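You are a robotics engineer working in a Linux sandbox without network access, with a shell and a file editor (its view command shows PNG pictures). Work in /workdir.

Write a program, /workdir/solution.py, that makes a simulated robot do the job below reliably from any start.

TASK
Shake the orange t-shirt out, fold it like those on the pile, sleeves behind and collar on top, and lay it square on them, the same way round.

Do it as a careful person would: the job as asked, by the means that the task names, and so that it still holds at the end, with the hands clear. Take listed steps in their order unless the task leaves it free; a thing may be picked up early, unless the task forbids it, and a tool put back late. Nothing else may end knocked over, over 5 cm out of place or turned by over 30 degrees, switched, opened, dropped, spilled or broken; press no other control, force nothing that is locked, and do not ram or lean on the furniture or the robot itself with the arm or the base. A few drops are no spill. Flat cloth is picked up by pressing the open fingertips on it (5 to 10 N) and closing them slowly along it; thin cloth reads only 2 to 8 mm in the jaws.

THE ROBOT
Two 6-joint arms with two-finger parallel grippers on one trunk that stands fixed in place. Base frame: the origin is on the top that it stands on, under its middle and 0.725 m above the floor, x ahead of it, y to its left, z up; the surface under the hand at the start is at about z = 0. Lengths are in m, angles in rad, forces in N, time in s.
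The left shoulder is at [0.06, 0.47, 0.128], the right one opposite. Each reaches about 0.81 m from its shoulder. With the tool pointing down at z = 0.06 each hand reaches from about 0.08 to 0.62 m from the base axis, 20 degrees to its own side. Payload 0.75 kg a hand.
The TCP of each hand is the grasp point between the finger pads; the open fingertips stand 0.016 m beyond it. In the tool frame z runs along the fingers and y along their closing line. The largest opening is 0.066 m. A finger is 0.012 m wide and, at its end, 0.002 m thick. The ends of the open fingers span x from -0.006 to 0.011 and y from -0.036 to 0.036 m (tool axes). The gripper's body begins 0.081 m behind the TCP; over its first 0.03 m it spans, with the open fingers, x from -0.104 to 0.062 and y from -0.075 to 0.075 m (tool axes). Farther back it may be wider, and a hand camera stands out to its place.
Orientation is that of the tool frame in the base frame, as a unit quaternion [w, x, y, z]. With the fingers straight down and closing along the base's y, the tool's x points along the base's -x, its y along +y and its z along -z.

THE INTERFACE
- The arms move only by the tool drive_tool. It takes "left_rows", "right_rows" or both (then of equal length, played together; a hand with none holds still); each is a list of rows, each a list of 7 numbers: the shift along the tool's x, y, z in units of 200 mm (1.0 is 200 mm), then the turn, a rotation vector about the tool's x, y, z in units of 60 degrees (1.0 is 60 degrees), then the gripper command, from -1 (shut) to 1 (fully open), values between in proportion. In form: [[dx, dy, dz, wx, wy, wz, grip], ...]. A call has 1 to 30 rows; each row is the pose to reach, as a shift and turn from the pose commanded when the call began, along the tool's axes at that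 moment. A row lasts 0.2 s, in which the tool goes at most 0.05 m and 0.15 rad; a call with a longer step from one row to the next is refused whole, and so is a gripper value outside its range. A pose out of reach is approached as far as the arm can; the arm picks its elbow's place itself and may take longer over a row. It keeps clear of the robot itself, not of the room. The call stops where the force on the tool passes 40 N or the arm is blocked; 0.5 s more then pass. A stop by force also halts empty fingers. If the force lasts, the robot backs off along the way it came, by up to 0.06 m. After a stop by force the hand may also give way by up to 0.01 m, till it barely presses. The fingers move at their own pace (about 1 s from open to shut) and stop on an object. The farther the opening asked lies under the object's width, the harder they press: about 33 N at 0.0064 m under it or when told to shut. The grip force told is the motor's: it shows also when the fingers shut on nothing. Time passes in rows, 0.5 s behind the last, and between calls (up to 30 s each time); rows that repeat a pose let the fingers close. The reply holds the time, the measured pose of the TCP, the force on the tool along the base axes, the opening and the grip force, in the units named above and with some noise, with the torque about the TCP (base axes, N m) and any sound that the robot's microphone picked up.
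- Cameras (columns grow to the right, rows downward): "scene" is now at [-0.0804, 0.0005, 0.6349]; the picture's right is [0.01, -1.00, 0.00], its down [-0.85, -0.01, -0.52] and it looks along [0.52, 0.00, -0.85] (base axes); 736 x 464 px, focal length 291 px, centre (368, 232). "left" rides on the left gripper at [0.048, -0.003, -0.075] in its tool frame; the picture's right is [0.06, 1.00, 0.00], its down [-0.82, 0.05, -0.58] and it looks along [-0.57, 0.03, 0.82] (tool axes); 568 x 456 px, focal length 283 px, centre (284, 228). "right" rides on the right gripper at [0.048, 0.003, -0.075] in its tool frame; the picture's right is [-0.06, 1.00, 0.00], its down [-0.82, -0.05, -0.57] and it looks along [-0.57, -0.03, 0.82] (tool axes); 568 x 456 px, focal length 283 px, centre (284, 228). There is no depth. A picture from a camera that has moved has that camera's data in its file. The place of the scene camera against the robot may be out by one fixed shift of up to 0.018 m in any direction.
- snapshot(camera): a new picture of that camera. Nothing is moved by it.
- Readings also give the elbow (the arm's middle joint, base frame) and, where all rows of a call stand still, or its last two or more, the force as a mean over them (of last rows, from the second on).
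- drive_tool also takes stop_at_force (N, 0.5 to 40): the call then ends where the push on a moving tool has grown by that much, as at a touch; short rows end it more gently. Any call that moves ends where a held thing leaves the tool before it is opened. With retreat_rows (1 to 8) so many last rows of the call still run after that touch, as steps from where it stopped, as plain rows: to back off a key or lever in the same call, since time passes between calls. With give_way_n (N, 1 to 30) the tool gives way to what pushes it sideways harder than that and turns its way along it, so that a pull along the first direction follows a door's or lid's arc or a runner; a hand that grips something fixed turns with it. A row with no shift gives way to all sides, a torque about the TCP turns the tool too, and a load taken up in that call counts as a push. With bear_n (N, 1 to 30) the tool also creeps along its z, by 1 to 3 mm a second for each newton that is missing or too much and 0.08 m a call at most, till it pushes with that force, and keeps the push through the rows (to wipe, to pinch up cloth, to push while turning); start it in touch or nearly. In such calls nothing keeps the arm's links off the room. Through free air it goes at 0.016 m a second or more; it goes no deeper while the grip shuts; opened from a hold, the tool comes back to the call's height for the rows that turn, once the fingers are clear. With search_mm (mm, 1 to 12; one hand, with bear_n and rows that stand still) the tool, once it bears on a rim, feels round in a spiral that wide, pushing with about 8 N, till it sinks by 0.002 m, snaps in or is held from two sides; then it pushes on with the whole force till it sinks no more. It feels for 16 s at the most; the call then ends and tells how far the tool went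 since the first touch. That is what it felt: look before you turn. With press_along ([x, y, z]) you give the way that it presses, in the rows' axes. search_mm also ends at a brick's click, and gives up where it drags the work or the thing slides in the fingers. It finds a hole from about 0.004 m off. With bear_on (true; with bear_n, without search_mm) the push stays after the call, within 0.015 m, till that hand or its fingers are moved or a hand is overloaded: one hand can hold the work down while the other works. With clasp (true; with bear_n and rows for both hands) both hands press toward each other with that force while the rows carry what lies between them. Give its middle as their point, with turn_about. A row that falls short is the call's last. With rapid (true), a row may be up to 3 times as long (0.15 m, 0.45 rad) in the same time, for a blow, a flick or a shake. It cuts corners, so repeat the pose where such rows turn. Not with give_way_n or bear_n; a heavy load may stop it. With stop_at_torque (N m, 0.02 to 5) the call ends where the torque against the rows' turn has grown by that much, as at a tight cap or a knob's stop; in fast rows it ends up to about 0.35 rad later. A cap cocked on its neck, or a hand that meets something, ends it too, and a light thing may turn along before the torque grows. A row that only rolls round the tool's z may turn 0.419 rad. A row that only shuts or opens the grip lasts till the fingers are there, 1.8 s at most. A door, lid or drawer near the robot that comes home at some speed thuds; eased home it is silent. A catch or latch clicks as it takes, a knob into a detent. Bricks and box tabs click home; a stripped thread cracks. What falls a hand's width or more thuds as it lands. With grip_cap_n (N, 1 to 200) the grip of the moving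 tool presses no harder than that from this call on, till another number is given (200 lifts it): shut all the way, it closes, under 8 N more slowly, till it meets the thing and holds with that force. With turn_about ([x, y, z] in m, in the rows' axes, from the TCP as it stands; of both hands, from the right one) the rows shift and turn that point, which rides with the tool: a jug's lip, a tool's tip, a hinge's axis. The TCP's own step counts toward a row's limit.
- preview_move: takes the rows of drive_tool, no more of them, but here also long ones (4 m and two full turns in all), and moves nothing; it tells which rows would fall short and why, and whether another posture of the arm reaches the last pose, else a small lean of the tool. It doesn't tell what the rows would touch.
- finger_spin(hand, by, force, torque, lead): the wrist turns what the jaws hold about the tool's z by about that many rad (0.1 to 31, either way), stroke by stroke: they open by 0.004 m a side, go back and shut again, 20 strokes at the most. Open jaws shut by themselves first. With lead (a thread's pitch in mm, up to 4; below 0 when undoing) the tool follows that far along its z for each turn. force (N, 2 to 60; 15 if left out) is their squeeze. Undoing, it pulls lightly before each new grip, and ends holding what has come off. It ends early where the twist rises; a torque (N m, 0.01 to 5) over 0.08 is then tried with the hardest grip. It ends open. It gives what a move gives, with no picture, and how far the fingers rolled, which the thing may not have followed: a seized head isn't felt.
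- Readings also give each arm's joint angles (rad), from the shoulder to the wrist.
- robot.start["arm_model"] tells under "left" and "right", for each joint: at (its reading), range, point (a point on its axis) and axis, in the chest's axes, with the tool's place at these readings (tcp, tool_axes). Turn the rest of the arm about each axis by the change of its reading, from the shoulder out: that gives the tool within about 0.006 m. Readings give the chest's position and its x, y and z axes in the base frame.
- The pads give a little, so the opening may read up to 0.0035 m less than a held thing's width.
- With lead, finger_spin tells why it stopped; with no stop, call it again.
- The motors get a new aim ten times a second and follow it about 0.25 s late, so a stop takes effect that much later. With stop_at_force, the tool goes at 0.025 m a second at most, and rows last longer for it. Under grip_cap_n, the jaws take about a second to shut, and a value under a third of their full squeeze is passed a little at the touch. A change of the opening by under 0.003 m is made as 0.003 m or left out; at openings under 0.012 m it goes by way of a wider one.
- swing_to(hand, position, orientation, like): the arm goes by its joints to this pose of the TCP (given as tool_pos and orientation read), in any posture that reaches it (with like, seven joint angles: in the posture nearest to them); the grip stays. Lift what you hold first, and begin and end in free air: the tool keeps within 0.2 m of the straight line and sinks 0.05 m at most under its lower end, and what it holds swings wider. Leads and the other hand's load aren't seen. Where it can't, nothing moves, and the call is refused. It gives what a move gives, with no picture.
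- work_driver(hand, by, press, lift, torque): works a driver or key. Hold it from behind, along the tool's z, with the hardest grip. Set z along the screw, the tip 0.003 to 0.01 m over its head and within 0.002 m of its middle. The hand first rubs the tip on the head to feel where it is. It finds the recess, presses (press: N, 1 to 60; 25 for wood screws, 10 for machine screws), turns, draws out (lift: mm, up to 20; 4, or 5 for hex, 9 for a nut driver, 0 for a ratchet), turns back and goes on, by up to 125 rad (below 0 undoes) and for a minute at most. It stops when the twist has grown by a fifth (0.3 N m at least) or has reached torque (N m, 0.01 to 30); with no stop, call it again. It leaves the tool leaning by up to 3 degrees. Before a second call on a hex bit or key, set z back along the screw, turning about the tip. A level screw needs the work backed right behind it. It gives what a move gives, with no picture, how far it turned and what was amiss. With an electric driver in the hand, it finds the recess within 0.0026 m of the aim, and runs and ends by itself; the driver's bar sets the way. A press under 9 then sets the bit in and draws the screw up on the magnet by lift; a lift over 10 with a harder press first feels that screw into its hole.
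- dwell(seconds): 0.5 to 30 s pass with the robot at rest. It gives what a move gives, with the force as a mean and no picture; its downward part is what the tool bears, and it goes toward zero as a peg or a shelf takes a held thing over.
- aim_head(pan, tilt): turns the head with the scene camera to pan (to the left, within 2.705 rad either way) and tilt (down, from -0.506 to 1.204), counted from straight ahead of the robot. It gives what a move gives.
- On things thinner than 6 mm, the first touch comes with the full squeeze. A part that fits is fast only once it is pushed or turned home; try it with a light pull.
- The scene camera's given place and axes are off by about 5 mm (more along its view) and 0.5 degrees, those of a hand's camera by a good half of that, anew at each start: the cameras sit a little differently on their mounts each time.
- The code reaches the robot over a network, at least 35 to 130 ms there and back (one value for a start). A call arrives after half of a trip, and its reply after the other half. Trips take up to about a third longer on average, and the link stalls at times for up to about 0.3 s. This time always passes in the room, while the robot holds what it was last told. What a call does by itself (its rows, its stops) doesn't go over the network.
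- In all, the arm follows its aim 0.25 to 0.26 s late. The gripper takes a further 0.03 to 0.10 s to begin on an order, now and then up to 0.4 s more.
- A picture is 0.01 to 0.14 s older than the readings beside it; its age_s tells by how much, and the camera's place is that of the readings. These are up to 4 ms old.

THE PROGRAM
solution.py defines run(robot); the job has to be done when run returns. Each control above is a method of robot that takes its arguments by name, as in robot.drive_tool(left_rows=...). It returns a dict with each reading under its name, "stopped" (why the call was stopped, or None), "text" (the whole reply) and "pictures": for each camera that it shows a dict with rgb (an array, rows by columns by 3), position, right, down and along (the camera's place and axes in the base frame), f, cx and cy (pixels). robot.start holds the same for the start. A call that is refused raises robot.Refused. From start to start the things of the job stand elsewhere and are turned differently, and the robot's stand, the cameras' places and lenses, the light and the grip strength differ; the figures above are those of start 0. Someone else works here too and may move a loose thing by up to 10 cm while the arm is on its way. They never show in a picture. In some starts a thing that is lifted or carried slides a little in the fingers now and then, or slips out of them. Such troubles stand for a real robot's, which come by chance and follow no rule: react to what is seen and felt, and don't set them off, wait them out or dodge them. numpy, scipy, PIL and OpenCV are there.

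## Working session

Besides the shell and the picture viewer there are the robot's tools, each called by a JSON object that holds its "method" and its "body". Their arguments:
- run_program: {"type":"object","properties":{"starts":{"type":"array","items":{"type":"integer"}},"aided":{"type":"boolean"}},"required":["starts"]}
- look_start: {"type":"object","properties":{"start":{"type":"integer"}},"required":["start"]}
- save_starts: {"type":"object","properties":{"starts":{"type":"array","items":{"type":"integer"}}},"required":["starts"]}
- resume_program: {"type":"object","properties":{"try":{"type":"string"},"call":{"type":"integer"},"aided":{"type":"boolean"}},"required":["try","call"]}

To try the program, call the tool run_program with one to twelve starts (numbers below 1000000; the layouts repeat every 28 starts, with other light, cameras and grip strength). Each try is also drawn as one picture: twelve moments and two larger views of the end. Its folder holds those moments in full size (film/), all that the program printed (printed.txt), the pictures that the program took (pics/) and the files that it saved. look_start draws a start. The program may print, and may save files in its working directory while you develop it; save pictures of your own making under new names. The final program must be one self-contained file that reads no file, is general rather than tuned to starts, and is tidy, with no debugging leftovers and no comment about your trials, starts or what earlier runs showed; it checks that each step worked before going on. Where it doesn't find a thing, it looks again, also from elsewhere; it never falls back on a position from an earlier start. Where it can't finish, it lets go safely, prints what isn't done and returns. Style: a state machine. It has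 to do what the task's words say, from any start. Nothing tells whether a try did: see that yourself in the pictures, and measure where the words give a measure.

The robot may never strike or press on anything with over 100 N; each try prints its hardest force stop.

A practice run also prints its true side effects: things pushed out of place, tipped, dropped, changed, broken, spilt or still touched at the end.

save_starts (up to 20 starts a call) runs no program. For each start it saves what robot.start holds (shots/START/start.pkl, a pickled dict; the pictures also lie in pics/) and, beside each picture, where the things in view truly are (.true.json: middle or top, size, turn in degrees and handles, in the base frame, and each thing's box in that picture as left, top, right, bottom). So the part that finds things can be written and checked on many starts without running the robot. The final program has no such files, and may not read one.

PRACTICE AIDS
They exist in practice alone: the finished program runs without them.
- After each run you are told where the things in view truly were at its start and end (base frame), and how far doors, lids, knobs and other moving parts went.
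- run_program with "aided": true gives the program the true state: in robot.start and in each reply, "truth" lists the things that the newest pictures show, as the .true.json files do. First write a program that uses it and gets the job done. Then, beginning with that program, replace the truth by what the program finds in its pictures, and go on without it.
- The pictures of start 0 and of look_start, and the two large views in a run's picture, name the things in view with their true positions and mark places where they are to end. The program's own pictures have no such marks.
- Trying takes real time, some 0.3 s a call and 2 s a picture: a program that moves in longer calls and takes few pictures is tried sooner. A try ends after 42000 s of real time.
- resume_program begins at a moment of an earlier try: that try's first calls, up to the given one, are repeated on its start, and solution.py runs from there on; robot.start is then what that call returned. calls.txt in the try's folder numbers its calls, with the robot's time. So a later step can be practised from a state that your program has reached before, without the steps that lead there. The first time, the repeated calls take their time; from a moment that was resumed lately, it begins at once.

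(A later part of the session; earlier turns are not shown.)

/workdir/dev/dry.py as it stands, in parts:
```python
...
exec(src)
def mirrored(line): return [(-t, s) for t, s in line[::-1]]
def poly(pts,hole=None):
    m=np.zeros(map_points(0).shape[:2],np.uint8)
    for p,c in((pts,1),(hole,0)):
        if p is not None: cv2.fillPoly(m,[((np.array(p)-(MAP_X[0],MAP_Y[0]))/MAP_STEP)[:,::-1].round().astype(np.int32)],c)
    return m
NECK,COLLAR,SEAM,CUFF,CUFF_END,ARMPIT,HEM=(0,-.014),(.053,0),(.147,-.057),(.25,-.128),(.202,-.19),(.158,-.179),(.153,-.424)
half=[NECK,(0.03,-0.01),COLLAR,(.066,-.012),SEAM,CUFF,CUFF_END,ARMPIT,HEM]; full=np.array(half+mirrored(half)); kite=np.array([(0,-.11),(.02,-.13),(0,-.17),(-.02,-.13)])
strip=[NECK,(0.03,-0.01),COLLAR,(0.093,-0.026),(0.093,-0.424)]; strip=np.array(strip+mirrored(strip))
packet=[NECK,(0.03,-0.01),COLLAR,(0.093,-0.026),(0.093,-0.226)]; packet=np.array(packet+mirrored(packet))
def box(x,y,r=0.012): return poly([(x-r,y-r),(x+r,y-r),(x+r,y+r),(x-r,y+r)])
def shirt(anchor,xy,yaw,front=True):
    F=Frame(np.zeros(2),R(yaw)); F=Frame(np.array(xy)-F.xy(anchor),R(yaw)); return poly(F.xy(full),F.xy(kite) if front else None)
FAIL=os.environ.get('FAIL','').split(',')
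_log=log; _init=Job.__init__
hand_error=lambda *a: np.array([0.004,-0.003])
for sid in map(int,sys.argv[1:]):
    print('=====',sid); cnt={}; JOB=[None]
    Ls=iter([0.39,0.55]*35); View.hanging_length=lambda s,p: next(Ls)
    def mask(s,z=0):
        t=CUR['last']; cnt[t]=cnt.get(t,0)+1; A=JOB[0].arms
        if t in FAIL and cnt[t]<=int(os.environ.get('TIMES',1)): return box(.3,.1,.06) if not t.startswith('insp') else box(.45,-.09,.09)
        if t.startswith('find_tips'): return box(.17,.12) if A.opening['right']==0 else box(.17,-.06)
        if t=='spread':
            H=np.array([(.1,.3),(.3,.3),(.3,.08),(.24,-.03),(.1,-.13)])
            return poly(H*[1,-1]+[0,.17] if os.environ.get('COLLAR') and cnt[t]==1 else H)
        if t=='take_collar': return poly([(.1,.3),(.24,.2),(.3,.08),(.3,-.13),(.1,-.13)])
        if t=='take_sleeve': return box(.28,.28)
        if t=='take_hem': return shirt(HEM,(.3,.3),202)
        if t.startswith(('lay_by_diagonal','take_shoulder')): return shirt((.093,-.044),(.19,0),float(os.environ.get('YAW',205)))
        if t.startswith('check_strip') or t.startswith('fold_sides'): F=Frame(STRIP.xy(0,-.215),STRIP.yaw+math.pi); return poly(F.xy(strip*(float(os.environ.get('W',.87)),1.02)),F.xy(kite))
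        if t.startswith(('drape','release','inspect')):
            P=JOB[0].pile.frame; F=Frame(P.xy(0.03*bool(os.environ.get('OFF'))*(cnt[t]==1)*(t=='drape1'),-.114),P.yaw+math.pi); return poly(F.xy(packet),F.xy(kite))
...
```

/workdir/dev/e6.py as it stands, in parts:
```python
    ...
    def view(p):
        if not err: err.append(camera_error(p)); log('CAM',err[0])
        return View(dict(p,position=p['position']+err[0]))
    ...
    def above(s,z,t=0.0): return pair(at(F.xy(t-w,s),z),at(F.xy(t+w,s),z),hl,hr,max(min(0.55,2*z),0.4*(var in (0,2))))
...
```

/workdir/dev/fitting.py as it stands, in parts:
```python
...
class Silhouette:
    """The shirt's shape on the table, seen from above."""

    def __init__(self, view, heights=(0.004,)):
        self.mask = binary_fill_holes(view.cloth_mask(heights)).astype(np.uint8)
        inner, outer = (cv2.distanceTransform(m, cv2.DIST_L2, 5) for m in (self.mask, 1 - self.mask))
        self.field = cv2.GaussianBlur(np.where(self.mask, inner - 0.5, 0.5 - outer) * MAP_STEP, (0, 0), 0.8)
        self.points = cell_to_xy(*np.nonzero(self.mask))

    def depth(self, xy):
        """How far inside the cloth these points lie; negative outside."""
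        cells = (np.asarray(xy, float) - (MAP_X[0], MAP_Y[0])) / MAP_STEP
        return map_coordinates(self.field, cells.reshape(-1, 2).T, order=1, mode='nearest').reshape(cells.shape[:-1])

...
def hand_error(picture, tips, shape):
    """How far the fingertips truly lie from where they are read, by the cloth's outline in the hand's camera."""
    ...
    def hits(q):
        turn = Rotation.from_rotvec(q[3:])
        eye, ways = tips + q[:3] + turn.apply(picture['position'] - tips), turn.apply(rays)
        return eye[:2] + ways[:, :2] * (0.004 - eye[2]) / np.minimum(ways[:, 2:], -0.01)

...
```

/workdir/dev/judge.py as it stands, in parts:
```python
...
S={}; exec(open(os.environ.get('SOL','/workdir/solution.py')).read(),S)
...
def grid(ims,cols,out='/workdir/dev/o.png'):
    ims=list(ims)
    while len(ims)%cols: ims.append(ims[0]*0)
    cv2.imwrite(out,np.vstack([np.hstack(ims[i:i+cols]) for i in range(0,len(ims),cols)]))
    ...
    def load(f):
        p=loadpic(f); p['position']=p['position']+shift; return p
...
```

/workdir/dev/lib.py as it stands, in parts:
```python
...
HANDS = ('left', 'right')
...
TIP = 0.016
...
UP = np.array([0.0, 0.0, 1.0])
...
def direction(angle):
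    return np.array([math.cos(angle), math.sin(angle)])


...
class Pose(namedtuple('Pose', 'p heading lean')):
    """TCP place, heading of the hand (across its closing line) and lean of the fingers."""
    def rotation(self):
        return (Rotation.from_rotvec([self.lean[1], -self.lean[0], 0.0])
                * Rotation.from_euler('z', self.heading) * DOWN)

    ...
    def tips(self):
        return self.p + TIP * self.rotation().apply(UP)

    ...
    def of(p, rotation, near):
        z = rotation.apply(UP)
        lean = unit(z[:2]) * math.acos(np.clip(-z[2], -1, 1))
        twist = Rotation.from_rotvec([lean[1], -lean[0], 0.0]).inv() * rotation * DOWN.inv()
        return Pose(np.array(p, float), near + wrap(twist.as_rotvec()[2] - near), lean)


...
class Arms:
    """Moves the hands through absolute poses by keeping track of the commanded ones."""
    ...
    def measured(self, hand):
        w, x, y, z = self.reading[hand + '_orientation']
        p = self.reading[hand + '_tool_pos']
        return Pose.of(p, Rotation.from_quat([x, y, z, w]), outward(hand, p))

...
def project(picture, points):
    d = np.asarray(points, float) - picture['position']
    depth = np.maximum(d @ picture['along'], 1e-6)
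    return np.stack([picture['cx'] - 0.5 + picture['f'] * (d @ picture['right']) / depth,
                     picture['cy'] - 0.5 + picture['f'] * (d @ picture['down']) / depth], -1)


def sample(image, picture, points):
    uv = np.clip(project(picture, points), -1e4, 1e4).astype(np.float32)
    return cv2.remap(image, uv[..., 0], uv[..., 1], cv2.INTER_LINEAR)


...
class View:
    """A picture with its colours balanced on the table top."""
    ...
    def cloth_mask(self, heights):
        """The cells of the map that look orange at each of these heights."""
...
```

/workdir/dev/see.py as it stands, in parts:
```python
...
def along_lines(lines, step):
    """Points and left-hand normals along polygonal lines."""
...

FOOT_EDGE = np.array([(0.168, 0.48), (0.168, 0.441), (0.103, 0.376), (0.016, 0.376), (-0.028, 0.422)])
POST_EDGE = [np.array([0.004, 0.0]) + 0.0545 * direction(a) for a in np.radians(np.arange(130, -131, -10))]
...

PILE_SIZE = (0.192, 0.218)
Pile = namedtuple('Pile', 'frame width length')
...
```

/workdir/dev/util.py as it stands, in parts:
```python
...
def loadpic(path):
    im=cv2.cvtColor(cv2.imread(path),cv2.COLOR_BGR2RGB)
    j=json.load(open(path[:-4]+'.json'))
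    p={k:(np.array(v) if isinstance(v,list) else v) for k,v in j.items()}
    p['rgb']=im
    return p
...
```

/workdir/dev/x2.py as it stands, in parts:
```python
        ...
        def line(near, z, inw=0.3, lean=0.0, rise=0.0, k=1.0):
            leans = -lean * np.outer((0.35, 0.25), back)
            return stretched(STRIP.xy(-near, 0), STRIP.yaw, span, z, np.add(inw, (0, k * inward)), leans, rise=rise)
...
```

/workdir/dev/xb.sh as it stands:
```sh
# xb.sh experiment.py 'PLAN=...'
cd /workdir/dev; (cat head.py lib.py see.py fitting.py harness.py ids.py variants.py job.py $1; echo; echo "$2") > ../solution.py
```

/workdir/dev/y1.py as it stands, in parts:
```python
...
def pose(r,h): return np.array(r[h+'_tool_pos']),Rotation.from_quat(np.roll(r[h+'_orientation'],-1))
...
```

View /workdir/dev/o.png

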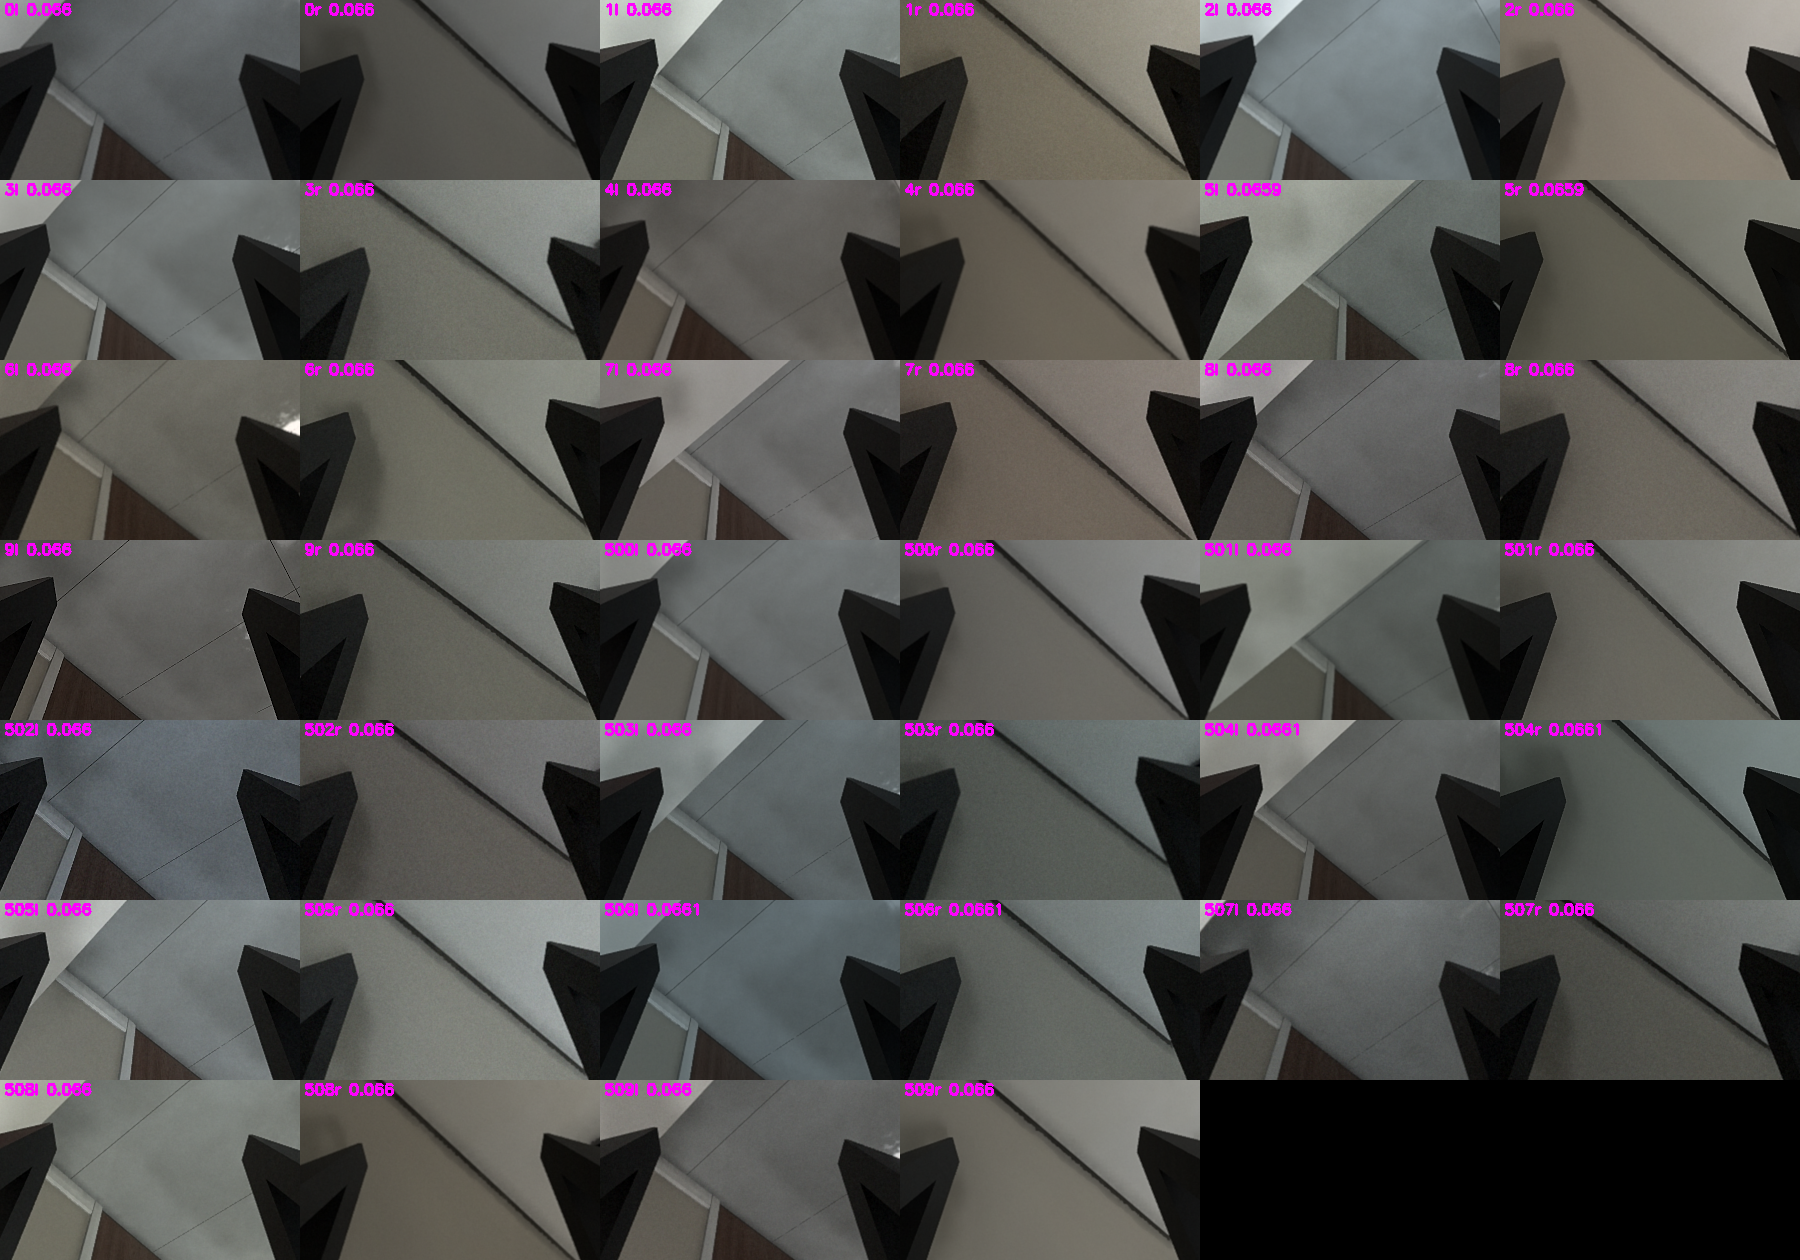

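```bash
cd /workdir/dev; cat > z3.py <<'E'
import pickle,glob
log=lambda *a:None
exec(open('lib.py').read()); exec(open('see.py').read())
from judge import grid
def tool(p,st,h):
    Rm=Rotation.from_quat(np.roll(st[h+'_orientation'],-1)).inv()
    q={k:Rm.apply(p[k]) for k in('right','down','along')}; q['position']=Rm.apply(np.array(p['position'])-st[h+'_tool_pos'])-TIP*UP
    return dict(p,**q)
ims=[]
for h in HANDS:
    acc=[]
    for d in glob.glob('/workdir/shots/*/start.pkl'):
        st=pickle.load(open(d,'rb')); p=tool(st['pictures'][h],st,h)
        X=np.stack(np.broadcast_arrays(np.arange(.03,-.06,-.0002)[:,None],np.arange(-.06,.06,.0002)[None],0.),-1)
        g=sample(p['rgb'].astype('f4').mean(2),p,X); acc.append(np.clip(g/np.median(g[100:300,250:350]),0,1))
    m=np.mean(acc,0); im=cv2.cvtColor((255*(m>.62)*.4+150*m).astype('u1'),cv2.COLOR_GRAY2BGR)
    for k in range(0,600,50): cv2.line(im,(k,0),(k,450),(0,160,0),1); cv2.line(im,(0,k),(600,k),(0,160,0),1)
    ims.append(im); print(p['position'])
grid(ims,2)
E
python3 z3.py
```

```text
[ 0.04711503 -0.00364436 -0.09157911]
[ 0.04744871  0.00214243 -0.09077199]
```

View /workdir/dev/o.png

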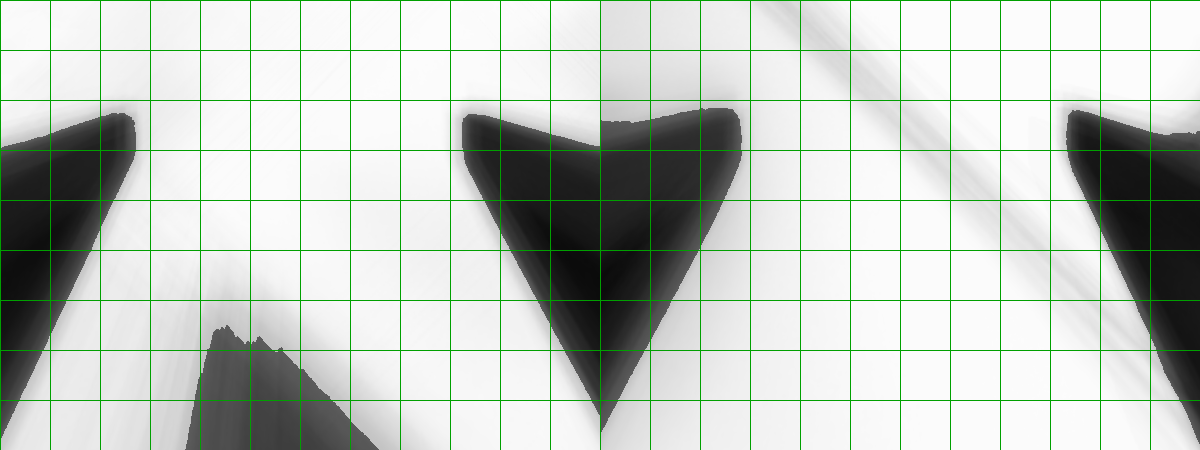

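```bash
cd /workdir/dev; python3 - <<'E'
s=open('see.py').read()
a=s.index("FOOT_EDGE ="); b=s.index("PILE_SIZE =")
s=s[:a]+'''def mirrored(line):
    return [line, np.array(line)[::-1] * [1, -1]]


# Outlines of the robot's own dark parts: on the table, and in the plane of the open fingertips.
STAND_EDGES = [*mirrored([(0.168, 0.48), (0.168, 0.441), (0.103, 0.376), (0.016, 0.376), (-0.028, 0.422)]),
               [np.array([0.004, 0.0]) + 0.0545 * direction(a) for a in np.radians(np.arange(130, -131, -10))]]
FINGER_EDGES = mirrored([(0.003, 0.05), (0.0078, 0.033), (-0.002, 0.033), (-0.025, 0.0442)])


def camera_error(picture, edges=STAND_EDGES, grain=0.003):
    """The shift of a camera that puts these edges of the robot where they belong."""
    points, normals = along_lines(edges, 2.7 * grain)
    shade = np.log(cv2.GaussianBlur(picture['rgb'].astype(np.float32).mean(2), (0, 0), 0.6) + 10)
    best = np.zeros(3)
    for steps in (grain * np.arange(-9, 10), grain / 3 * np.arange(-4, 5)):
        shifts = best + np.stack(np.meshgrid(steps, steps, steps), -1).reshape(-1, 3)
        outer, inner = (sample(shade, picture, np.pad(points + k * normals, ((0, 0), (0, 1))) - shifts[:, None])
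                        for k in (grain, -grain))
        score = np.tanh((outer - inner) / 0.6).mean(1) - 40 * shifts[:, 2] ** 2
        best = shifts[np.argmax(score)]
    return best


def mount_error(picture, pose):
    """The shift of a hand's camera along the tool's axes, from a picture of its fully open fingers."""
    back = pose.rotation().inv()
    axes = {axis: back.apply(picture[axis]) for axis in ('right', 'down', 'along')}
    return camera_error(dict(picture, position=back.apply(picture['position'] - pose.tips()), **axes), FINGER_EDGES, 0.0008)


'''+s[b:]
open('see.py','w').write(s)
E
cat > z3.py <<'E'
import pickle,glob,time
log=lambda *a:None
O={}; exec(open('lib_023.py').read()+open('see_023.py').read(),O)
exec(open('lib.py').read()); exec(open('see.py').read())
E={h:[] for h in HANDS}; D=[]
for d in glob.glob('/workdir/shots/*/start.pkl'):
    st=pickle.load(open(d,'rb'))
    class Rb: start=st
    A=Arms(Rb); t=time.time()
    for h in HANDS: E[h].append(mount_error(st['pictures'][h],A.measured(h)))
    D.append(camera_error(st['pictures']['scene'])-O['camera_error'](st['pictures']['scene']))
print(time.time()-t, type(st['pictures']['left']['position']),np.abs(D).max(0))
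for h in HANDS: e=1e3*np.array(E[h]); print(h,e.mean(0).round(2),e.std(0).round(2),e.min(0).round(1),e.max(0).round(1))
E
python3 z3.py
```

```text
0.22049403190612793 <class 'numpy.ndarray'> [1.21430643e-17 1.21430643e-17 1.21430643e-17]
left [-1.03  0.38  0.32] [2.61 1.82 3.19] [-8.  -4.5 -7.7] [5.3 4.  8.3]
right [-1.15 -0.09 -0.23] [2.69 1.74 3.37] [-6.7 -3.7 -8.3] [5.1 6.1 8.3]
```

```bash
cd /workdir/dev; python3 - <<'E'
s=open('see.py').read()
s=s.replace("[(0.003, 0.05), (0.0078, 0.033), (-0.002, 0.033), (-0.025, 0.0442)]","[(0.004, 0.05), (0.0088, 0.033), (-0.001, 0.033), (-0.024, 0.0442)]")
open('see.py','w').write(s)
s=open('fitting.py').read()
s=s.replace('''    """The shirt's shape on the table, seen from above."""

    def __init__(self, view, heights=(0.004,)):
        self.mask = binary_fill_holes(view.cloth_mask(heights)).astype(np.uint8)
''','''    """The shirt's shape on the table, seen from above; with landmark, its print is left as a hole."""

    def __init__(self, view, heights=(0.004,), landmark=False):
        self.height = np.mean(heights)
        self.mask = view.cloth_mask(heights)
        if not landmark:
            self.mask = binary_fill_holes(self.mask).astype(np.uint8)
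''')
s=s.replace("(0.004 - eye[2])","(shape.height - eye[2])")
open('fitting.py','w').write(s)
E
cat > z4.py <<'E'
import pickle,glob,time,sys
log=lambda *a:print(*[np.round(x,2) if isinstance(x,(np.ndarray,float)) else x for x in a])
exec(open('lib.py').read()); exec(open('see.py').read()); exec(open('fitting.py').read())
from util import loadpic
from judge import grid
d='/workdir/runs/026_start117/'; rec=pickle.load(open(d+'rec.pkl','rb'))
snaps=[r for r in rec if r[0]=='snapshot']; fs=sorted(glob.glob(d+'pics/*.png'))
print(len(snaps),len(fs),list(snaps[0][3]))
def pose(r,h): return Pose.of(r[h+'_tool_pos'],Rotation.from_quat(np.roll(r[h+'_orientation'],-1)),0)
sc=loadpic(fs[2]); sc['position']=sc['position']+camera_error(loadpic('/workdir/runs/023_start117/pics/002_scene.png'))
for z in(.008,.012):
  shape=Silhouette(View(sc),(z,),True); S=direction(math.radians(61.8)); ims=[]
  for k in(3,4,5,6):
    p=loadpic(fs[k]); h=fs[k][:-4].split('_')[-1]; q=pose(snaps[k][3],h)
    p0=loadpic(glob.glob(f'/workdir/runs/023_start117/pics/000_{h}.png')[0]); st=pickle.load(open('/workdir/shots/5/start.pkl','rb'))
    m=mount_error(p0,pose(st,h)); p['position']=p['position']+q.rotation().apply(m)
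    e=hand_error(p,q.tips(),shape); print(fs[k][-13:],'mount',(1e3*m).round(1),'s %.1f t %.1f'%(1e3*e@S,1e3*e@[S[1],-S[0]]))
E
python3 z4.py
```

```text
21 21 ['stopped', 'taken', 'truth']Traceback (most recent call last):
  File "/workdir/dev/z4.py", line 14, in <module>
    p=loadpic(fs[k]); h=fs[k][:-4].split('_')[-1]; q=pose(snaps[k][3],h)
                                                     ~~~~^^^^^^^^^^^^^^^
  File "/workdir/dev/z4.py", line 9, in pose
    def pose(r,h): return Pose.of(r[h+'_tool_pos'],Rotation.from_quat(np.roll(r[h+'_orientation'],-1)),0)
                                  ~^^^^^^^^^^^^^^^
KeyError: 'left_tool_pos'
```

```bash
cd /workdir/dev; sed -i "s/^snaps=.*; fs=/snaps=[[x for x in rec[:i] if x[0]=='drive_tool'][-1] for i,r in enumerate(rec) if r[0]=='snapshot']; fs=/" z4.py; python3 z4.py; grep SIGHT ../runs/023_start117/log.txt
```

```text
21 21 ['stopped', 'clock', 'left_tool_pos', 'left_orientation', 'left_force', 'left_moment', 'left_width', 'left_grasp_force', 'left_joint angles', 'left_elbow', 'right_tool_pos', 'right_orientation', 'right_force', 'right_moment', 'right_width', 'right_grasp_force', 'right_joint angles', 'right_elbow', "left joints allow a turn about the tool's z of", "right joints allow a turn about the tool's z of", 'chest position', 'chest axes', 'head pan, tilt', 'truth']
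SIGHT [-3.42 -3.95 -6.88] [ 4.32  0.48 -4.06] 565 0.97
/089_left.png mount [-8.3 -8.3  0. ] s -5.1 t -1.1
SIGHT [-4.35  1.01 -0.32] [ 1.15 -3.78  1.12] 923 0.95
090_right.png mount [ 0.8  0.8 -4. ] s -1.2 t -4.3
SIGHT [-12.48 -17.03  -6.98] [-1.84  4.67  4.92] 347 0.41
/092_left.png mount [-8.3 -8.3  0. ] s 0.0 t 0.0
SIGHT [-1.69  0.61 -0.91] [ 3.38 -5.06  3.18] 763 0.93
093_right.png mount [ 0.8  0.8 -4. ] s -0.3 t -1.8
SIGHT [-7.44 -4.17 -4.33] [ 4.16 -1.07 -3.88] 671 0.95
/089_left.png mount [-8.3 -8.3  0. ] s -7.2 t -4.6
SIGHT [-6.05  1.4   1.54] [ 0.74 -3.82  0.96] 933 0.95
090_right.png mount [ 0.8  0.8 -4. ] s -1.6 t -6.0
SIGHT [-1.44 -6.31 -7.09] [ 5.99 -1.48 -5.56] 378 0.79
/092_left.png mount [-8.3 -8.3  0. ] s -6.2 t 1.7
SIGHT [-2.88  0.46  1.37] [ 3.04 -4.62  2.69] 763 0.94
093_right.png mount [ 0.8  0.8 -4. ] s -1.0 t -2.8
SIGHT [ 8.086  2.731 -0.667] [-0.874 -0.342 -4.612] 245 0.963
SIGHT [-0.077  1.631  1.354] [0.489 0.081 0.181] 473 1.0
```

```bash
cd /workdir/dev; python3 - <<'E'
s=open('z4.py').read()
s=s.replace("m=mount_error(p0,pose(st,h));","m=mount_error(dict(p,rgb=p0['rgb']),q);")
s+='''
'''
open('z4.py','w').write(s)
E
python3 z4.py
```

```text
21 21 ['stopped', 'clock', 'left_tool_pos', 'left_orientation', 'left_force', 'left_moment', 'left_width', 'left_grasp_force', 'left_joint angles', 'left_elbow', 'right_tool_pos', 'right_orientation', 'right_force', 'right_moment', 'right_width', 'right_grasp_force', 'right_joint angles', 'right_elbow', "left joints allow a turn about the tool's z of", "right joints allow a turn about the tool's z of", 'chest position', 'chest axes', 'head pan, tilt', 'truth']
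SIGHT [ -4.47 -12.33  -4.37] [ 3.65 -1.26 -3.85] 709 0.94
/089_left.png mount [-0.3 -1.9 -0.3] s -13.0 t 1.9
SIGHT [-3.91  1.77  0.52] [ 1.25 -3.77  1.14] 925 0.95
090_right.png mount [ 0.8 -0.3 -3.2] s -0.3 t -4.3
SIGHT [ -3.62 -11.18  -9.6 ] [ 2.47 -4.37 -3.7 ] 486 0.74
/092_left.png mount [-0.8 -1.9 -0.5] s -11.6 t 2.1
SIGHT [-1.1   0.92 -0.84] [ 3.43 -4.93  3.11] 763 0.93
093_right.png mount [ 1.1  0.3 -4. ] s 0.3 t -1.4
SIGHT [ -5.47 -12.19  -2.66] [ 3.09 -1.44 -3.87] 739 0.93
/089_left.png mount [-0.3 -1.9 -0.3] s -13.3 t 0.9
SIGHT [-5.78  2.72  1.79] [ 0.37 -3.94  0.83] 936 0.96
090_right.png mount [ 0.8 -0.3 -3.2] s -0.3 t -6.4
SIGHT [  0.21 -11.65  -5.34] [ 2.79 -0.36 -5.68] 596 0.72
/092_left.png mount [-0.8 -1.9 -0.5] s -10.2 t 5.7
SIGHT [-2.78  0.93  1.42] [ 2.96 -4.97  2.89] 763 0.94
093_right.png mount [ 1.1  0.3 -4. ] s -0.5 t -2.9
```

```bash
cd /workdir/dev; cat >> z4.py <<'E'
Q=[]; log=lambda *a:Q.append(a)
shape=Silhouette(View(sc),(.01,),True); ims=[]
for k in(3,5):
    P={};T={};F={}
    for j,h in enumerate(HANDS):
        p=loadpic(fs[k+j]); q=pose(snaps[k][3],h); p0=loadpic(f'/workdir/runs/023_start117/pics/000_{h}.png')
        p['position']=p['position']+q.rotation().apply(mount_error(dict(p,rgb=p0['rgb']),q)); hand_error(p,q.tips(),shape)
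        d,turn=Q[-1][1]/1e3,Rotation.from_rotvec(np.radians(Q[-1][2]))
        P[h]=dict(p,position=q.tips()+d+turn.apply(p['position']-q.tips()),**{a:turn.apply(p[a]) for a in('right','down','along')})
        T[h]=[q.tips()+d+(turn*q.rotation()).apply([x,y,0]) for x in(-.001,.0088) for y in(-.028,.028)]; F[h]=[q.tips()+q.rotation().apply([x,y,0]) for x in(-.001,.0088) for y in(-.028,.028)]
    for h in HANDS:
        im=cv2.cvtColor(P[h]['rgb'],cv2.COLOR_RGB2BGR)
        for o in HANDS:
            for u in project(P[h],np.array(T[o])): cv2.circle(im,tuple(np.clip(u,-999,999).round().astype(int).tolist()),2,(0,255,0),-1)
        e=shape.points[abs(shape.depth(shape.points))<.0015]
        for u in project(P[h],np.column_stack([e,np.full(len(e),.011)])): cv2.circle(im,tuple(np.clip(u,-999,999).round().astype(int).tolist()),1,(255,255,0),-1)
        ims.append(im)
grid(ims,2)
E
python3 z4.py >/dev/null
```

```text
(no output)
```

View /workdir/dev/o.png

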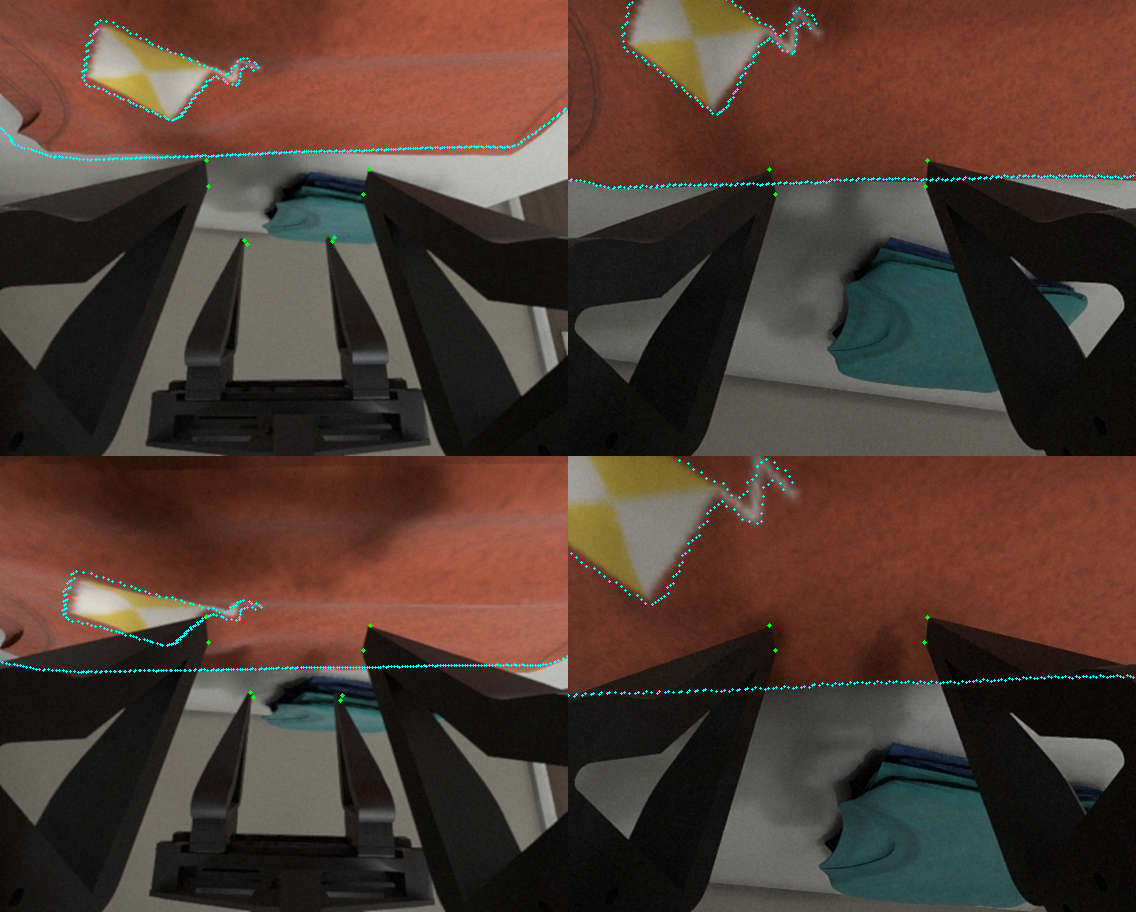

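```bash
cd /workdir/dev; grep -v "SIGHT\|YOKE" ../runs/023_start118/log.txt | sed -n '/inspect/,$p' | tr '\n' ';' | sed 's/STATE/\n/g' | cut -c1-150; SOL=/workdir/dev/solution_023.py RES=.0028 COLS=7 python3 tg.py 023 'pick_up|find_tips1|spread|take_hem|take_shoulder|take_collar' flat 118
```

```text
 inspect;  LOOK inspect 090_scene.png 151.3;PACKET [0.007 0.013 0.006 0.008] neck 0.015 flaw 0.013 fill 0.748 0;TROUBLE the shirt does not lie smooth;
 recover;
 pick_up;  LOOK pick_up 092_scene.png 153.3;
 find_tips;  LOOK find_tips 099_scene.png 167.3;LENGTH 0.315;  LOOK find_tips1 101_scene.png 169.9;
 find_tips;  LOOK find_tips 108_scene.png 181.9;LENGTH 0.594;  LOOK find_tips1 110_scene.png 184.9;
 spread;  LOOK spread 118_scene.png 198.7;SPREAD 0.189 0.133;
 take_sleeve;  LOOK take_sleeve 120_scene.png 201.9;
 lay_by_sleeves;
 take_hem;  LOOK take_hem 129_scene.png 221.3;HEM 0.63 214.712 [0.199 0.272];TROUBLE no corner of the hem lies flat;
 recover;
 find_tips;  LOOK find_tips 133_scene.png 228.3;LENGTH 0.489;  LOOK find_tips1 135_scene.png 231.1;
 find_tips;  LOOK find_tips 142_scene.png 248.0;LENGTH 0.559;  LOOK find_tips1 144_scene.png 251.1;
 find_tips;  LOOK find_tips 150_scene.png 263.8;LENGTH 0.499;  LOOK find_tips1 152_scene.png 266.8;
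 spread;  LOOK spread 159_scene.png 279.9;SPREAD 0.197 0.149;
 take_sleeve;  LOOK take_sleeve 161_scene.png 283.2;
 lay_by_sleeves;
 take_hem;  LOOK take_hem 169_scene.png 297.9;HEM 1.0 181.178 [0.289 0.265];  LOOK take_hem1 172_left.png 301.5;
 lay_by_diagonal;  LOOK lay_by_diagonal 182_scene.png 323.4;AGAIN the shoulder does not lie flat;
 lay_by_diagonal;  LOOK lay_by_diagonal 189_scene.png 336.7;
 take_shoulder;  LOOK take_shoulder 191_scene.png 341.1;SHOULDER 1.0 226.666 [ 0.295 -0.153];  LOOK take_shoulder1 194_right.png 344.0;AGAIN back up;
 find_tips;  LOOK find_tips 199_scene.png 359.1;LENGTH 0.299;  LOOK find_tips1 201_scene.png 362.1;
 find_tips;  LOOK find_tips 207_scene.png 374.8;LENGTH 0.469;  LOOK find_tips1 209_scene.png 377.6;
 spread;  LOOK spread 216_scene.png 390.9;SPREAD 0.097 0.145;
 take_collar;  LOOK take_collar 218_scene.png 394.4;
 find_tips;  LOOK find_tips 224_scene.png 410.4;LENGTH 0.464;  LOOK find_tips1 226_scene.png 413.0;
 find_tips;  LOOK find_tips 232_scene.png 424.9;LENGTH 0.584;  LOOK find_tips1 234_scene.png 427.9;
 spread;  LOOK spread 241_scene.png 445.8;SPREAD 0.173 0.157;
 take_sleeve;  LOOK take_sleeve 243_scene.png 449.0;
 lay_by_sleeves;
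 take_hem;  LOOK take_hem 251_scene.png 468.1;HEM 1.0 194.63 [0.317 0.331];  LOOK take_hem1 254_left.png 471.7;
 lay_by_diagonal;  LOOK lay_by_diagonal 263_scene.png 489.7;
 take_shoulder;  LOOK take_shoulder 265_scene.png 493.7;SHOULDER 1.0 235.636 [ 0.318 -0.157];  LOOK take_shoulder1 268_right.png 496.4;AGAIN back up;
 find_tips;  LOOK find_tips 273_scene.png 506.8;LENGTH 0.254;  LOOK find_tips1 275_scene.png 510.1;
 find_tips;  LOOK find_tips 281_scene.png 522.6;LENGTH 0.514;  LOOK find_tips1 283_scene.png 525.6;
 spread;  LOOK spread 290_scene.png 543.0;SPREAD 0.291 0.227;
 take_sleeve;  LOOK take_sleeve 292_scene.png 546.2;
 lay_by_sleeves;
 take_hem;  LOOK take_hem 300_scene.png 566.4;HEM 0.935 197.559 [0.335 0.322];  LOOK take_hem1 303_left.png 569.9;
 lay_by_diagonal;  LOOK lay_by_diagonal 312_scene.png 588.2;
 take_shoulder;  LOOK take_shoulder 314_scene.png 592.1;SHOULDER 1.0 204.769 [ 0.152 -0.094];  LOOK take_shoulder1 317_right.png 595.1;AGAIN back up;
 find_tips;  LOOK find_tips 322_scene.png 610.0;LENGTH 0.419;  LOOK find_tips1 324_scene.png 612.6;
 find_tips;  LOOK find_tips 330_scene.png 625.1;LENGTH 0.494;  LOOK find_tips1 332_scene.png 628.3;
 spread;  LOOK spread 339_scene.png 645.8;SPREAD 0.091 0.149;
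 take_collar;  LOOK take_collar 341_scene.png 649.1;
 find_tips;  LOOK find_tips 347_scene.png 661.1;LENGTH 0.464;  LOOK find_tips1 349_scene.png 663.8;
 find_tips;  LOOK find_tips 355_scene.png 676.1;LENGTH 0.584;  LOOK find_tips1 357_scene.png 679.2;
 spread;  LOOK spread 364_scene.png 697.2;SPREAD 0.241 0.189;
 take_sleeve;  LOOK take_sleeve 366_scene.png 700.5;
 lay_by_sleeves;
 take_hem;  LOOK take_hem 374_scene.png 720.1;HEM 1.0 206.747 [0.31  0.312];  LOOK take_hem1 377_left.png 723.6;
 lay_by_diagonal;  LOOK lay_by_diagonal 386_scene.png 745.9;
 take_shoulder;  LOOK take_shoulder 388_scene.png 750.1;SHOULDER 1.0 223.828 [ 0.217 -0.176];  LOOK take_shoulder1 391_right.png 753.0;AGAIN back up;T
 give_up;
```

View /workdir/dev/o.png

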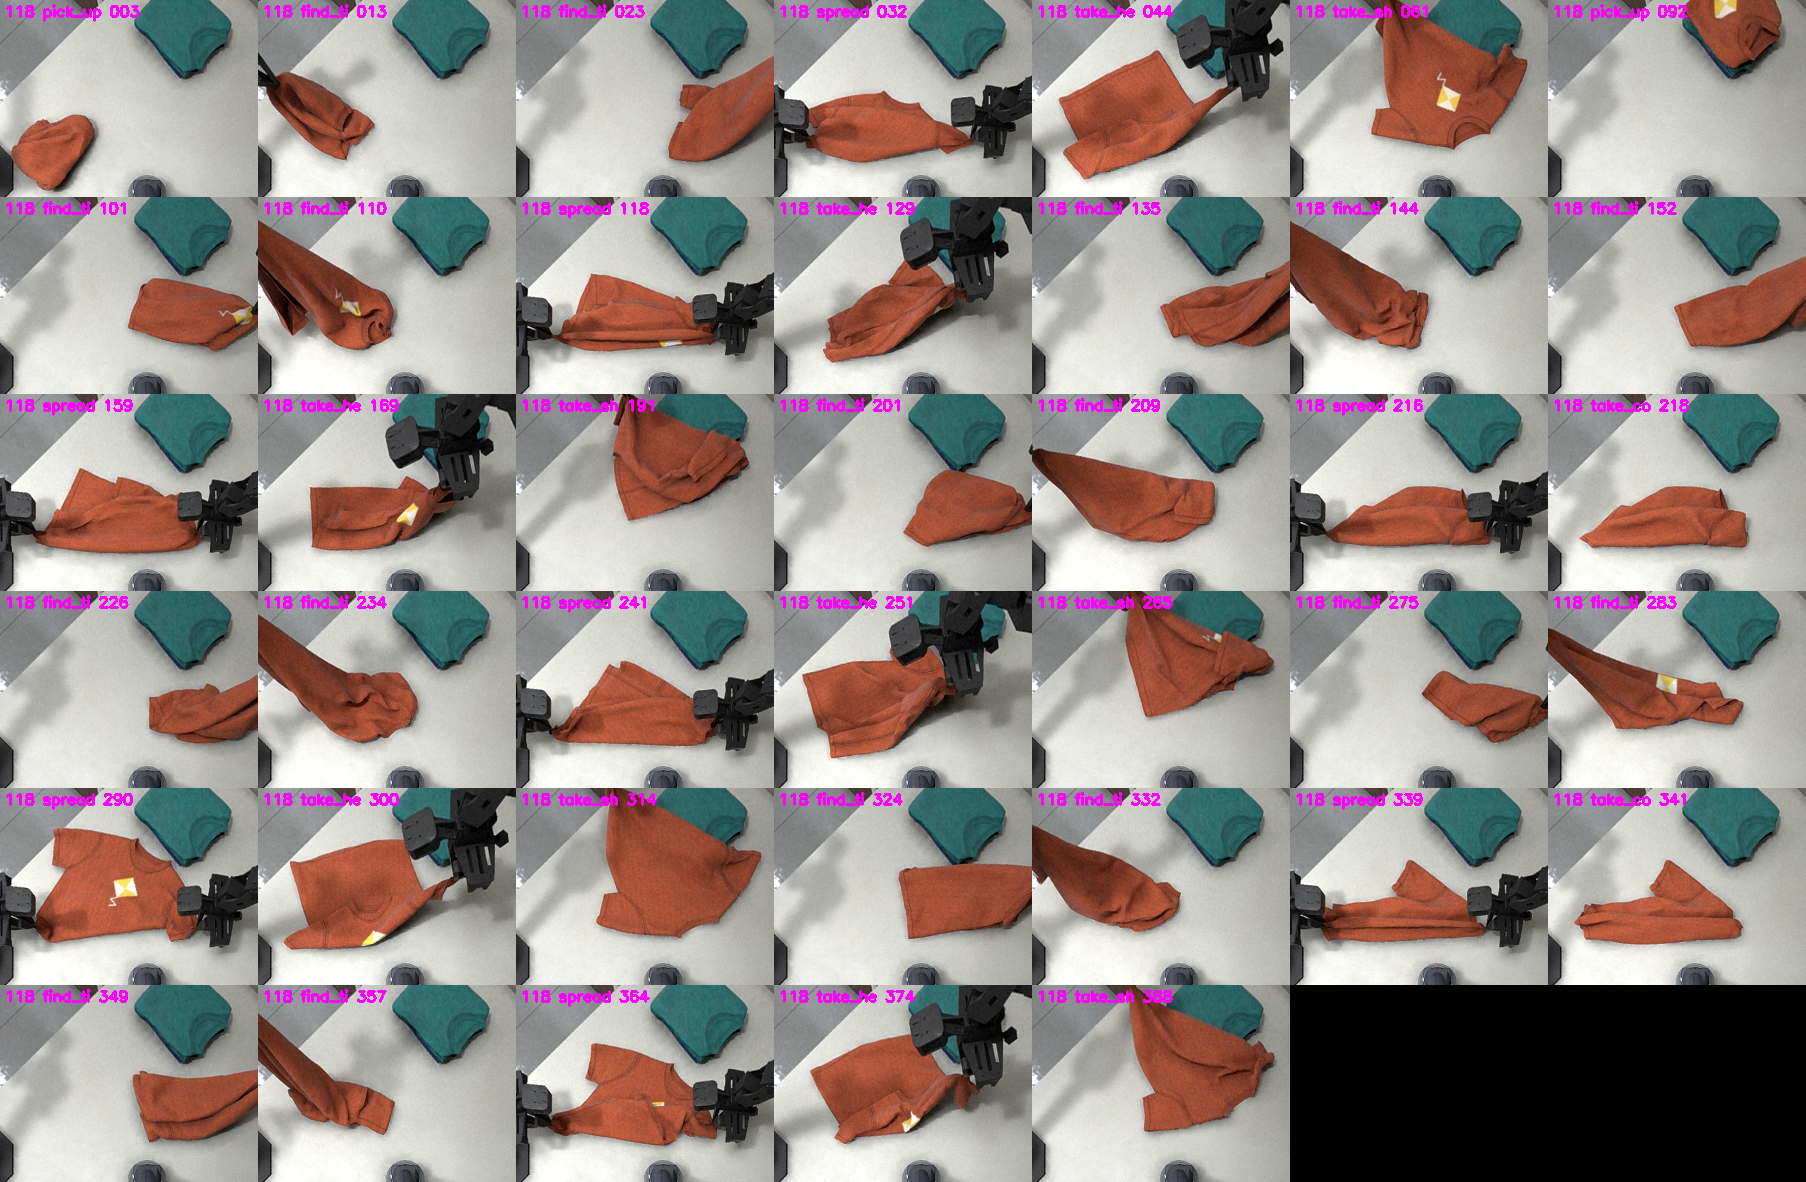

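```bash
cd /workdir/dev; cat > z5.py <<'E'
import glob,re
for d in sorted(glob.glob('/workdir/runs/01[89]_start*')+glob.glob('/workdir/runs/02[013]_start*')):
    out=[];st=''
    for l in open(d+'/log.txt'):
        w=l.split()
        if not w: continue
        if w[0]=='STATE':
            st=w[1]; c={'pick_up':'P','find_tips':'','spread':'S','take_sleeve':'sl','take_collar':'COLLAR','lay_by_sleeves':'','take_hem':'h','take_shoulder':'sh','check_strip':'STRIP','inspect':'I','recover':'\n      REC','take_corner':'CORNER'}.get(st,'')
            if c: out.append(c)
        if w[0]=='LENGTH': out.append(w[1][2:4])
        if w[0]=='PINCH' and st=='find_tips': out.append('(%s%.1f)'%(w[1][0],1e3*float(w[-1])))
        if w[0]=='TROUBLE': out.append('!'+' '.join(w[1:5]))
        if w[0]=='AGAIN' and w[1]=='back': out.append('\n      BACKUP')
    print(d[14:],*out)
E
python3 z5.py
```

```text
018_start12 P 39 (r4.0) 53 (l4.0) S sl
018_start13 P 38 (r3.0) 56 (l4.0) S sl !no shoulder lies flat
018_start14 P 41 (r4.0) 55 (l3.0) S sl
018_start15 P 39 (r3.0) 57 (l4.0) S sl
018_start16 P 40 (r3.0) 57 (l7.0) S sl
018_start17 P 42 (r2.0) 57 (l3.0) S sl
018_start18 P 4 (r3.0) 56 (l0.0) (l1.0) S !the left hand holds
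018_start19 P 39 (r4.0) 57 (l4.0) S
018_start20 P 40 (r4.0) 56 (l4.0) S sl
018_start21 P 39 (r4.0) 49 (l4.0) S sl
018_start22 P 38 (r2.0) 57 (l3.0) S sl
018_start23 P 36 (r4.0) 52 (l8.0) S sl
019_start0 P 40 (r4.0) 54 (l3.0) S sl h sh I
019_start1 P 4 (r3.0) 55 (l4.0) S sl h sh !no room for the
019_start10 P 40 (r4.0) 53 (l3.0) S sl h !the collar does not
019_start11 P 41 (r3.0) 58 (l0.0) (a0.0) (a0.0) !the left hand holds 
      REC 58 (l2.0) 57 (r4.0) S sl h sh !no room for the
019_start2 P 41 (r3.0) 57 (l4.0) S sl h sh I
019_start3 P 41 (r4.0) 57 (l4.0) S sl h sh I
019_start4 P 4 (r4.0) 56 (l3.0) S sl h !the collar does not
019_start5 P 39 (r4.0) 53 (l3.0) S sl h sh I
019_start6 P 39 (r3.0) 57 (l3.0) S h sh I
019_start7 P 42 (r3.0) 56 (l3.0) S sl h sh !the sides are not
019_start8 P 38 (r4.0) 55 (l4.0) S sl h sh I
019_start9 P 39 (r4.0) 55 (l4.0) S sl h sh I
020_start0 P 41 (r4.0) 58 (l4.0) S sl h sh I
020_start10 P 4 (r4.0) 46 (l2.0) S sl h sh !no shoulder lies flat 
      REC 56 (r3.0) 34 (l3.0) S COLLAR 44 (l3.0) 56 (r4.0) S sl h sh I
020_start13 P 39 (r4.0) 56 (l4.0) S sl h sh I
020_start14 P 37 !no room for the 
      REC 29 (r3.0) 57 (l4.0) S sl h sh !the shirt does not 
      REC 33 (r3.0) 57 (l1.0) S sl h sh !no room for the
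020_start22 P 39 (r2.0) 57 (l4.0) S sl h sh I
020_start23 P 39 (r5.0) 52 (l3.0) S sl h sh !no shoulder lies flat 
      REC 57 (r4.0) 39 (l4.0) S COLLAR 34 (l4.0) 57 (r4.0) S COLLAR 44 (l4.0) 44 (r3.0) S sl h sh !the front is not
020_start24 P 43 (r4.0) 56 (l4.0) S sl h sh I
020_start27 P 43 (r4.0) 45 (l2.0) S sl h sh !no shoulder lies flat 
      REC 58 (r3.0) 57 (l8.0) S COLLAR 31 (l2.0) 52 (r4.0) S sl h sh !no shoulder lies flat
020_start3 P 41 (r3.0) 53 (l4.0) S sl h sh !no shoulder lies flat 
      REC 55 (r4.0) 51 (l3.0) S COLLAR 43 (l3.0) 57 (r3.0) S h sh I
020_start4 P 40 (r4.0) 54 (l3.0) S sl h sh !no room for the 
      REC P 40 (r4.0) 47 (l2.0) S sl h sh !no shoulder lies flat
020_start7 P 41 (r4.0) 56 (l3.0) S sl h sh !the shirt does not 
      REC 3 (r4.0) 56 (l1.0) S !the left hand holds
020_start9 P 4 (r4.0) 57 (l4.0) S sl h sh !the shirt does not 
      REC 26 (r4.0) 56 (l3.0) S sl h sh !no shoulder lies flat
021_start1 P 4 (r3.0) 57 (l3.0) S sl h sh STRIP 
      BACKUP !there is no time
021_start12 P 39 (r3.0) 55 (l3.0) S sl h sh !stopped in row 3
021_start15 P 41 (r3.0) 55 (l6.0) S sl h sh STRIP STRIP STRIP I
021_start16 P 39 (r3.0) 57 (l8.0) S sl h sh STRIP I
021_start17 P 41 (r4.0) 57 (l3.0) S h sh STRIP I
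021_start18 P 42 (r3.0) 54 (l2.0) S h sh STRIP I
021_start19 P 39 (r5.0) 57 (l4.0) S sl h sh STRIP STRIP I
021_start2 P 41 (r4.0) 55 (l2.0) S sl h sh STRIP STRIP I !the shirt does not
021_start20 P 40 (r4.0) 56 (l4.0) S sl h sh STRIP I
021_start21 P 41 (r4.0) 57 (l3.0) S h sh STRIP I
021_start25 P 39 (r4.0) 54 (l2.0) S sl h sh STRIP I
021_start26 P 38 (r4.0) 57 (l3.0) S sl h sh STRIP I
023_start112 P 43 57 S sl h sh STRIP I
023_start113 P 39 53 S sl h sh STRIP !the shirt does not 
      REC 33 58 54 S sl h sh 
      BACKUP 45 58 S h sh STRIP !the shirt does not 
      REC 32 58 54 S sl h sh STRIP I
023_start114 P 43 58 S sl h sh STRIP I
023_start115 P 42 54 S sl h sh STRIP CORNER 57 47 S sl h sh !no shoulder lies flat 
      REC 52 55 50 S sl h sh STRIP I
023_start116 P 41 56 S sl h sh STRIP I
023_start117 P 41 55 S sl h sh STRIP I
023_start118 P 40 58 S sl h sh STRIP I !the shirt does not 
      REC P 31 59 S sl h !no corner of the 
      REC 48 55 49 S sl h sh 
      BACKUP 29 46 S COLLAR 46 58 S sl h sh 
      BACKUP 25 51 S sl h sh 
      BACKUP 41 49 S COLLAR 46 58 S sl h sh 
      BACKUP !there is no time
023_start119 P 42 56 S sl h sh STRIP !the shirt does not 
      REC 31 58 59 S sl h sh STRIP I
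023_start120 P 42 55 S sl h sh STRIP CORNER 49 57 S sl h sh 
      BACKUP 20 35 S sl h sh STRIP !the shirt does not 
      REC 29 58 50 S sl h sh STRIP I
023_start121 P 41 55 S sl h !no corner of the 
      REC 58 50 58 S COLLAR 46 50 S sl h sh STRIP I
023_start122 P 4 54 S sl h sh STRIP !the shirt does not 
      REC 32 57 46 S sl h !no corner of the 
      REC 54 58 57 S sl h sh STRIP !the shirt does not 
      REC 31 55 59 S sl h sh STRIP I
023_start123 P 40 59 S sl h !no corner of the 
      REC 58 56 58 S sl h sh STRIP !the shirt does not 
      REC 34 59 58 S sl h sh STRIP I
```

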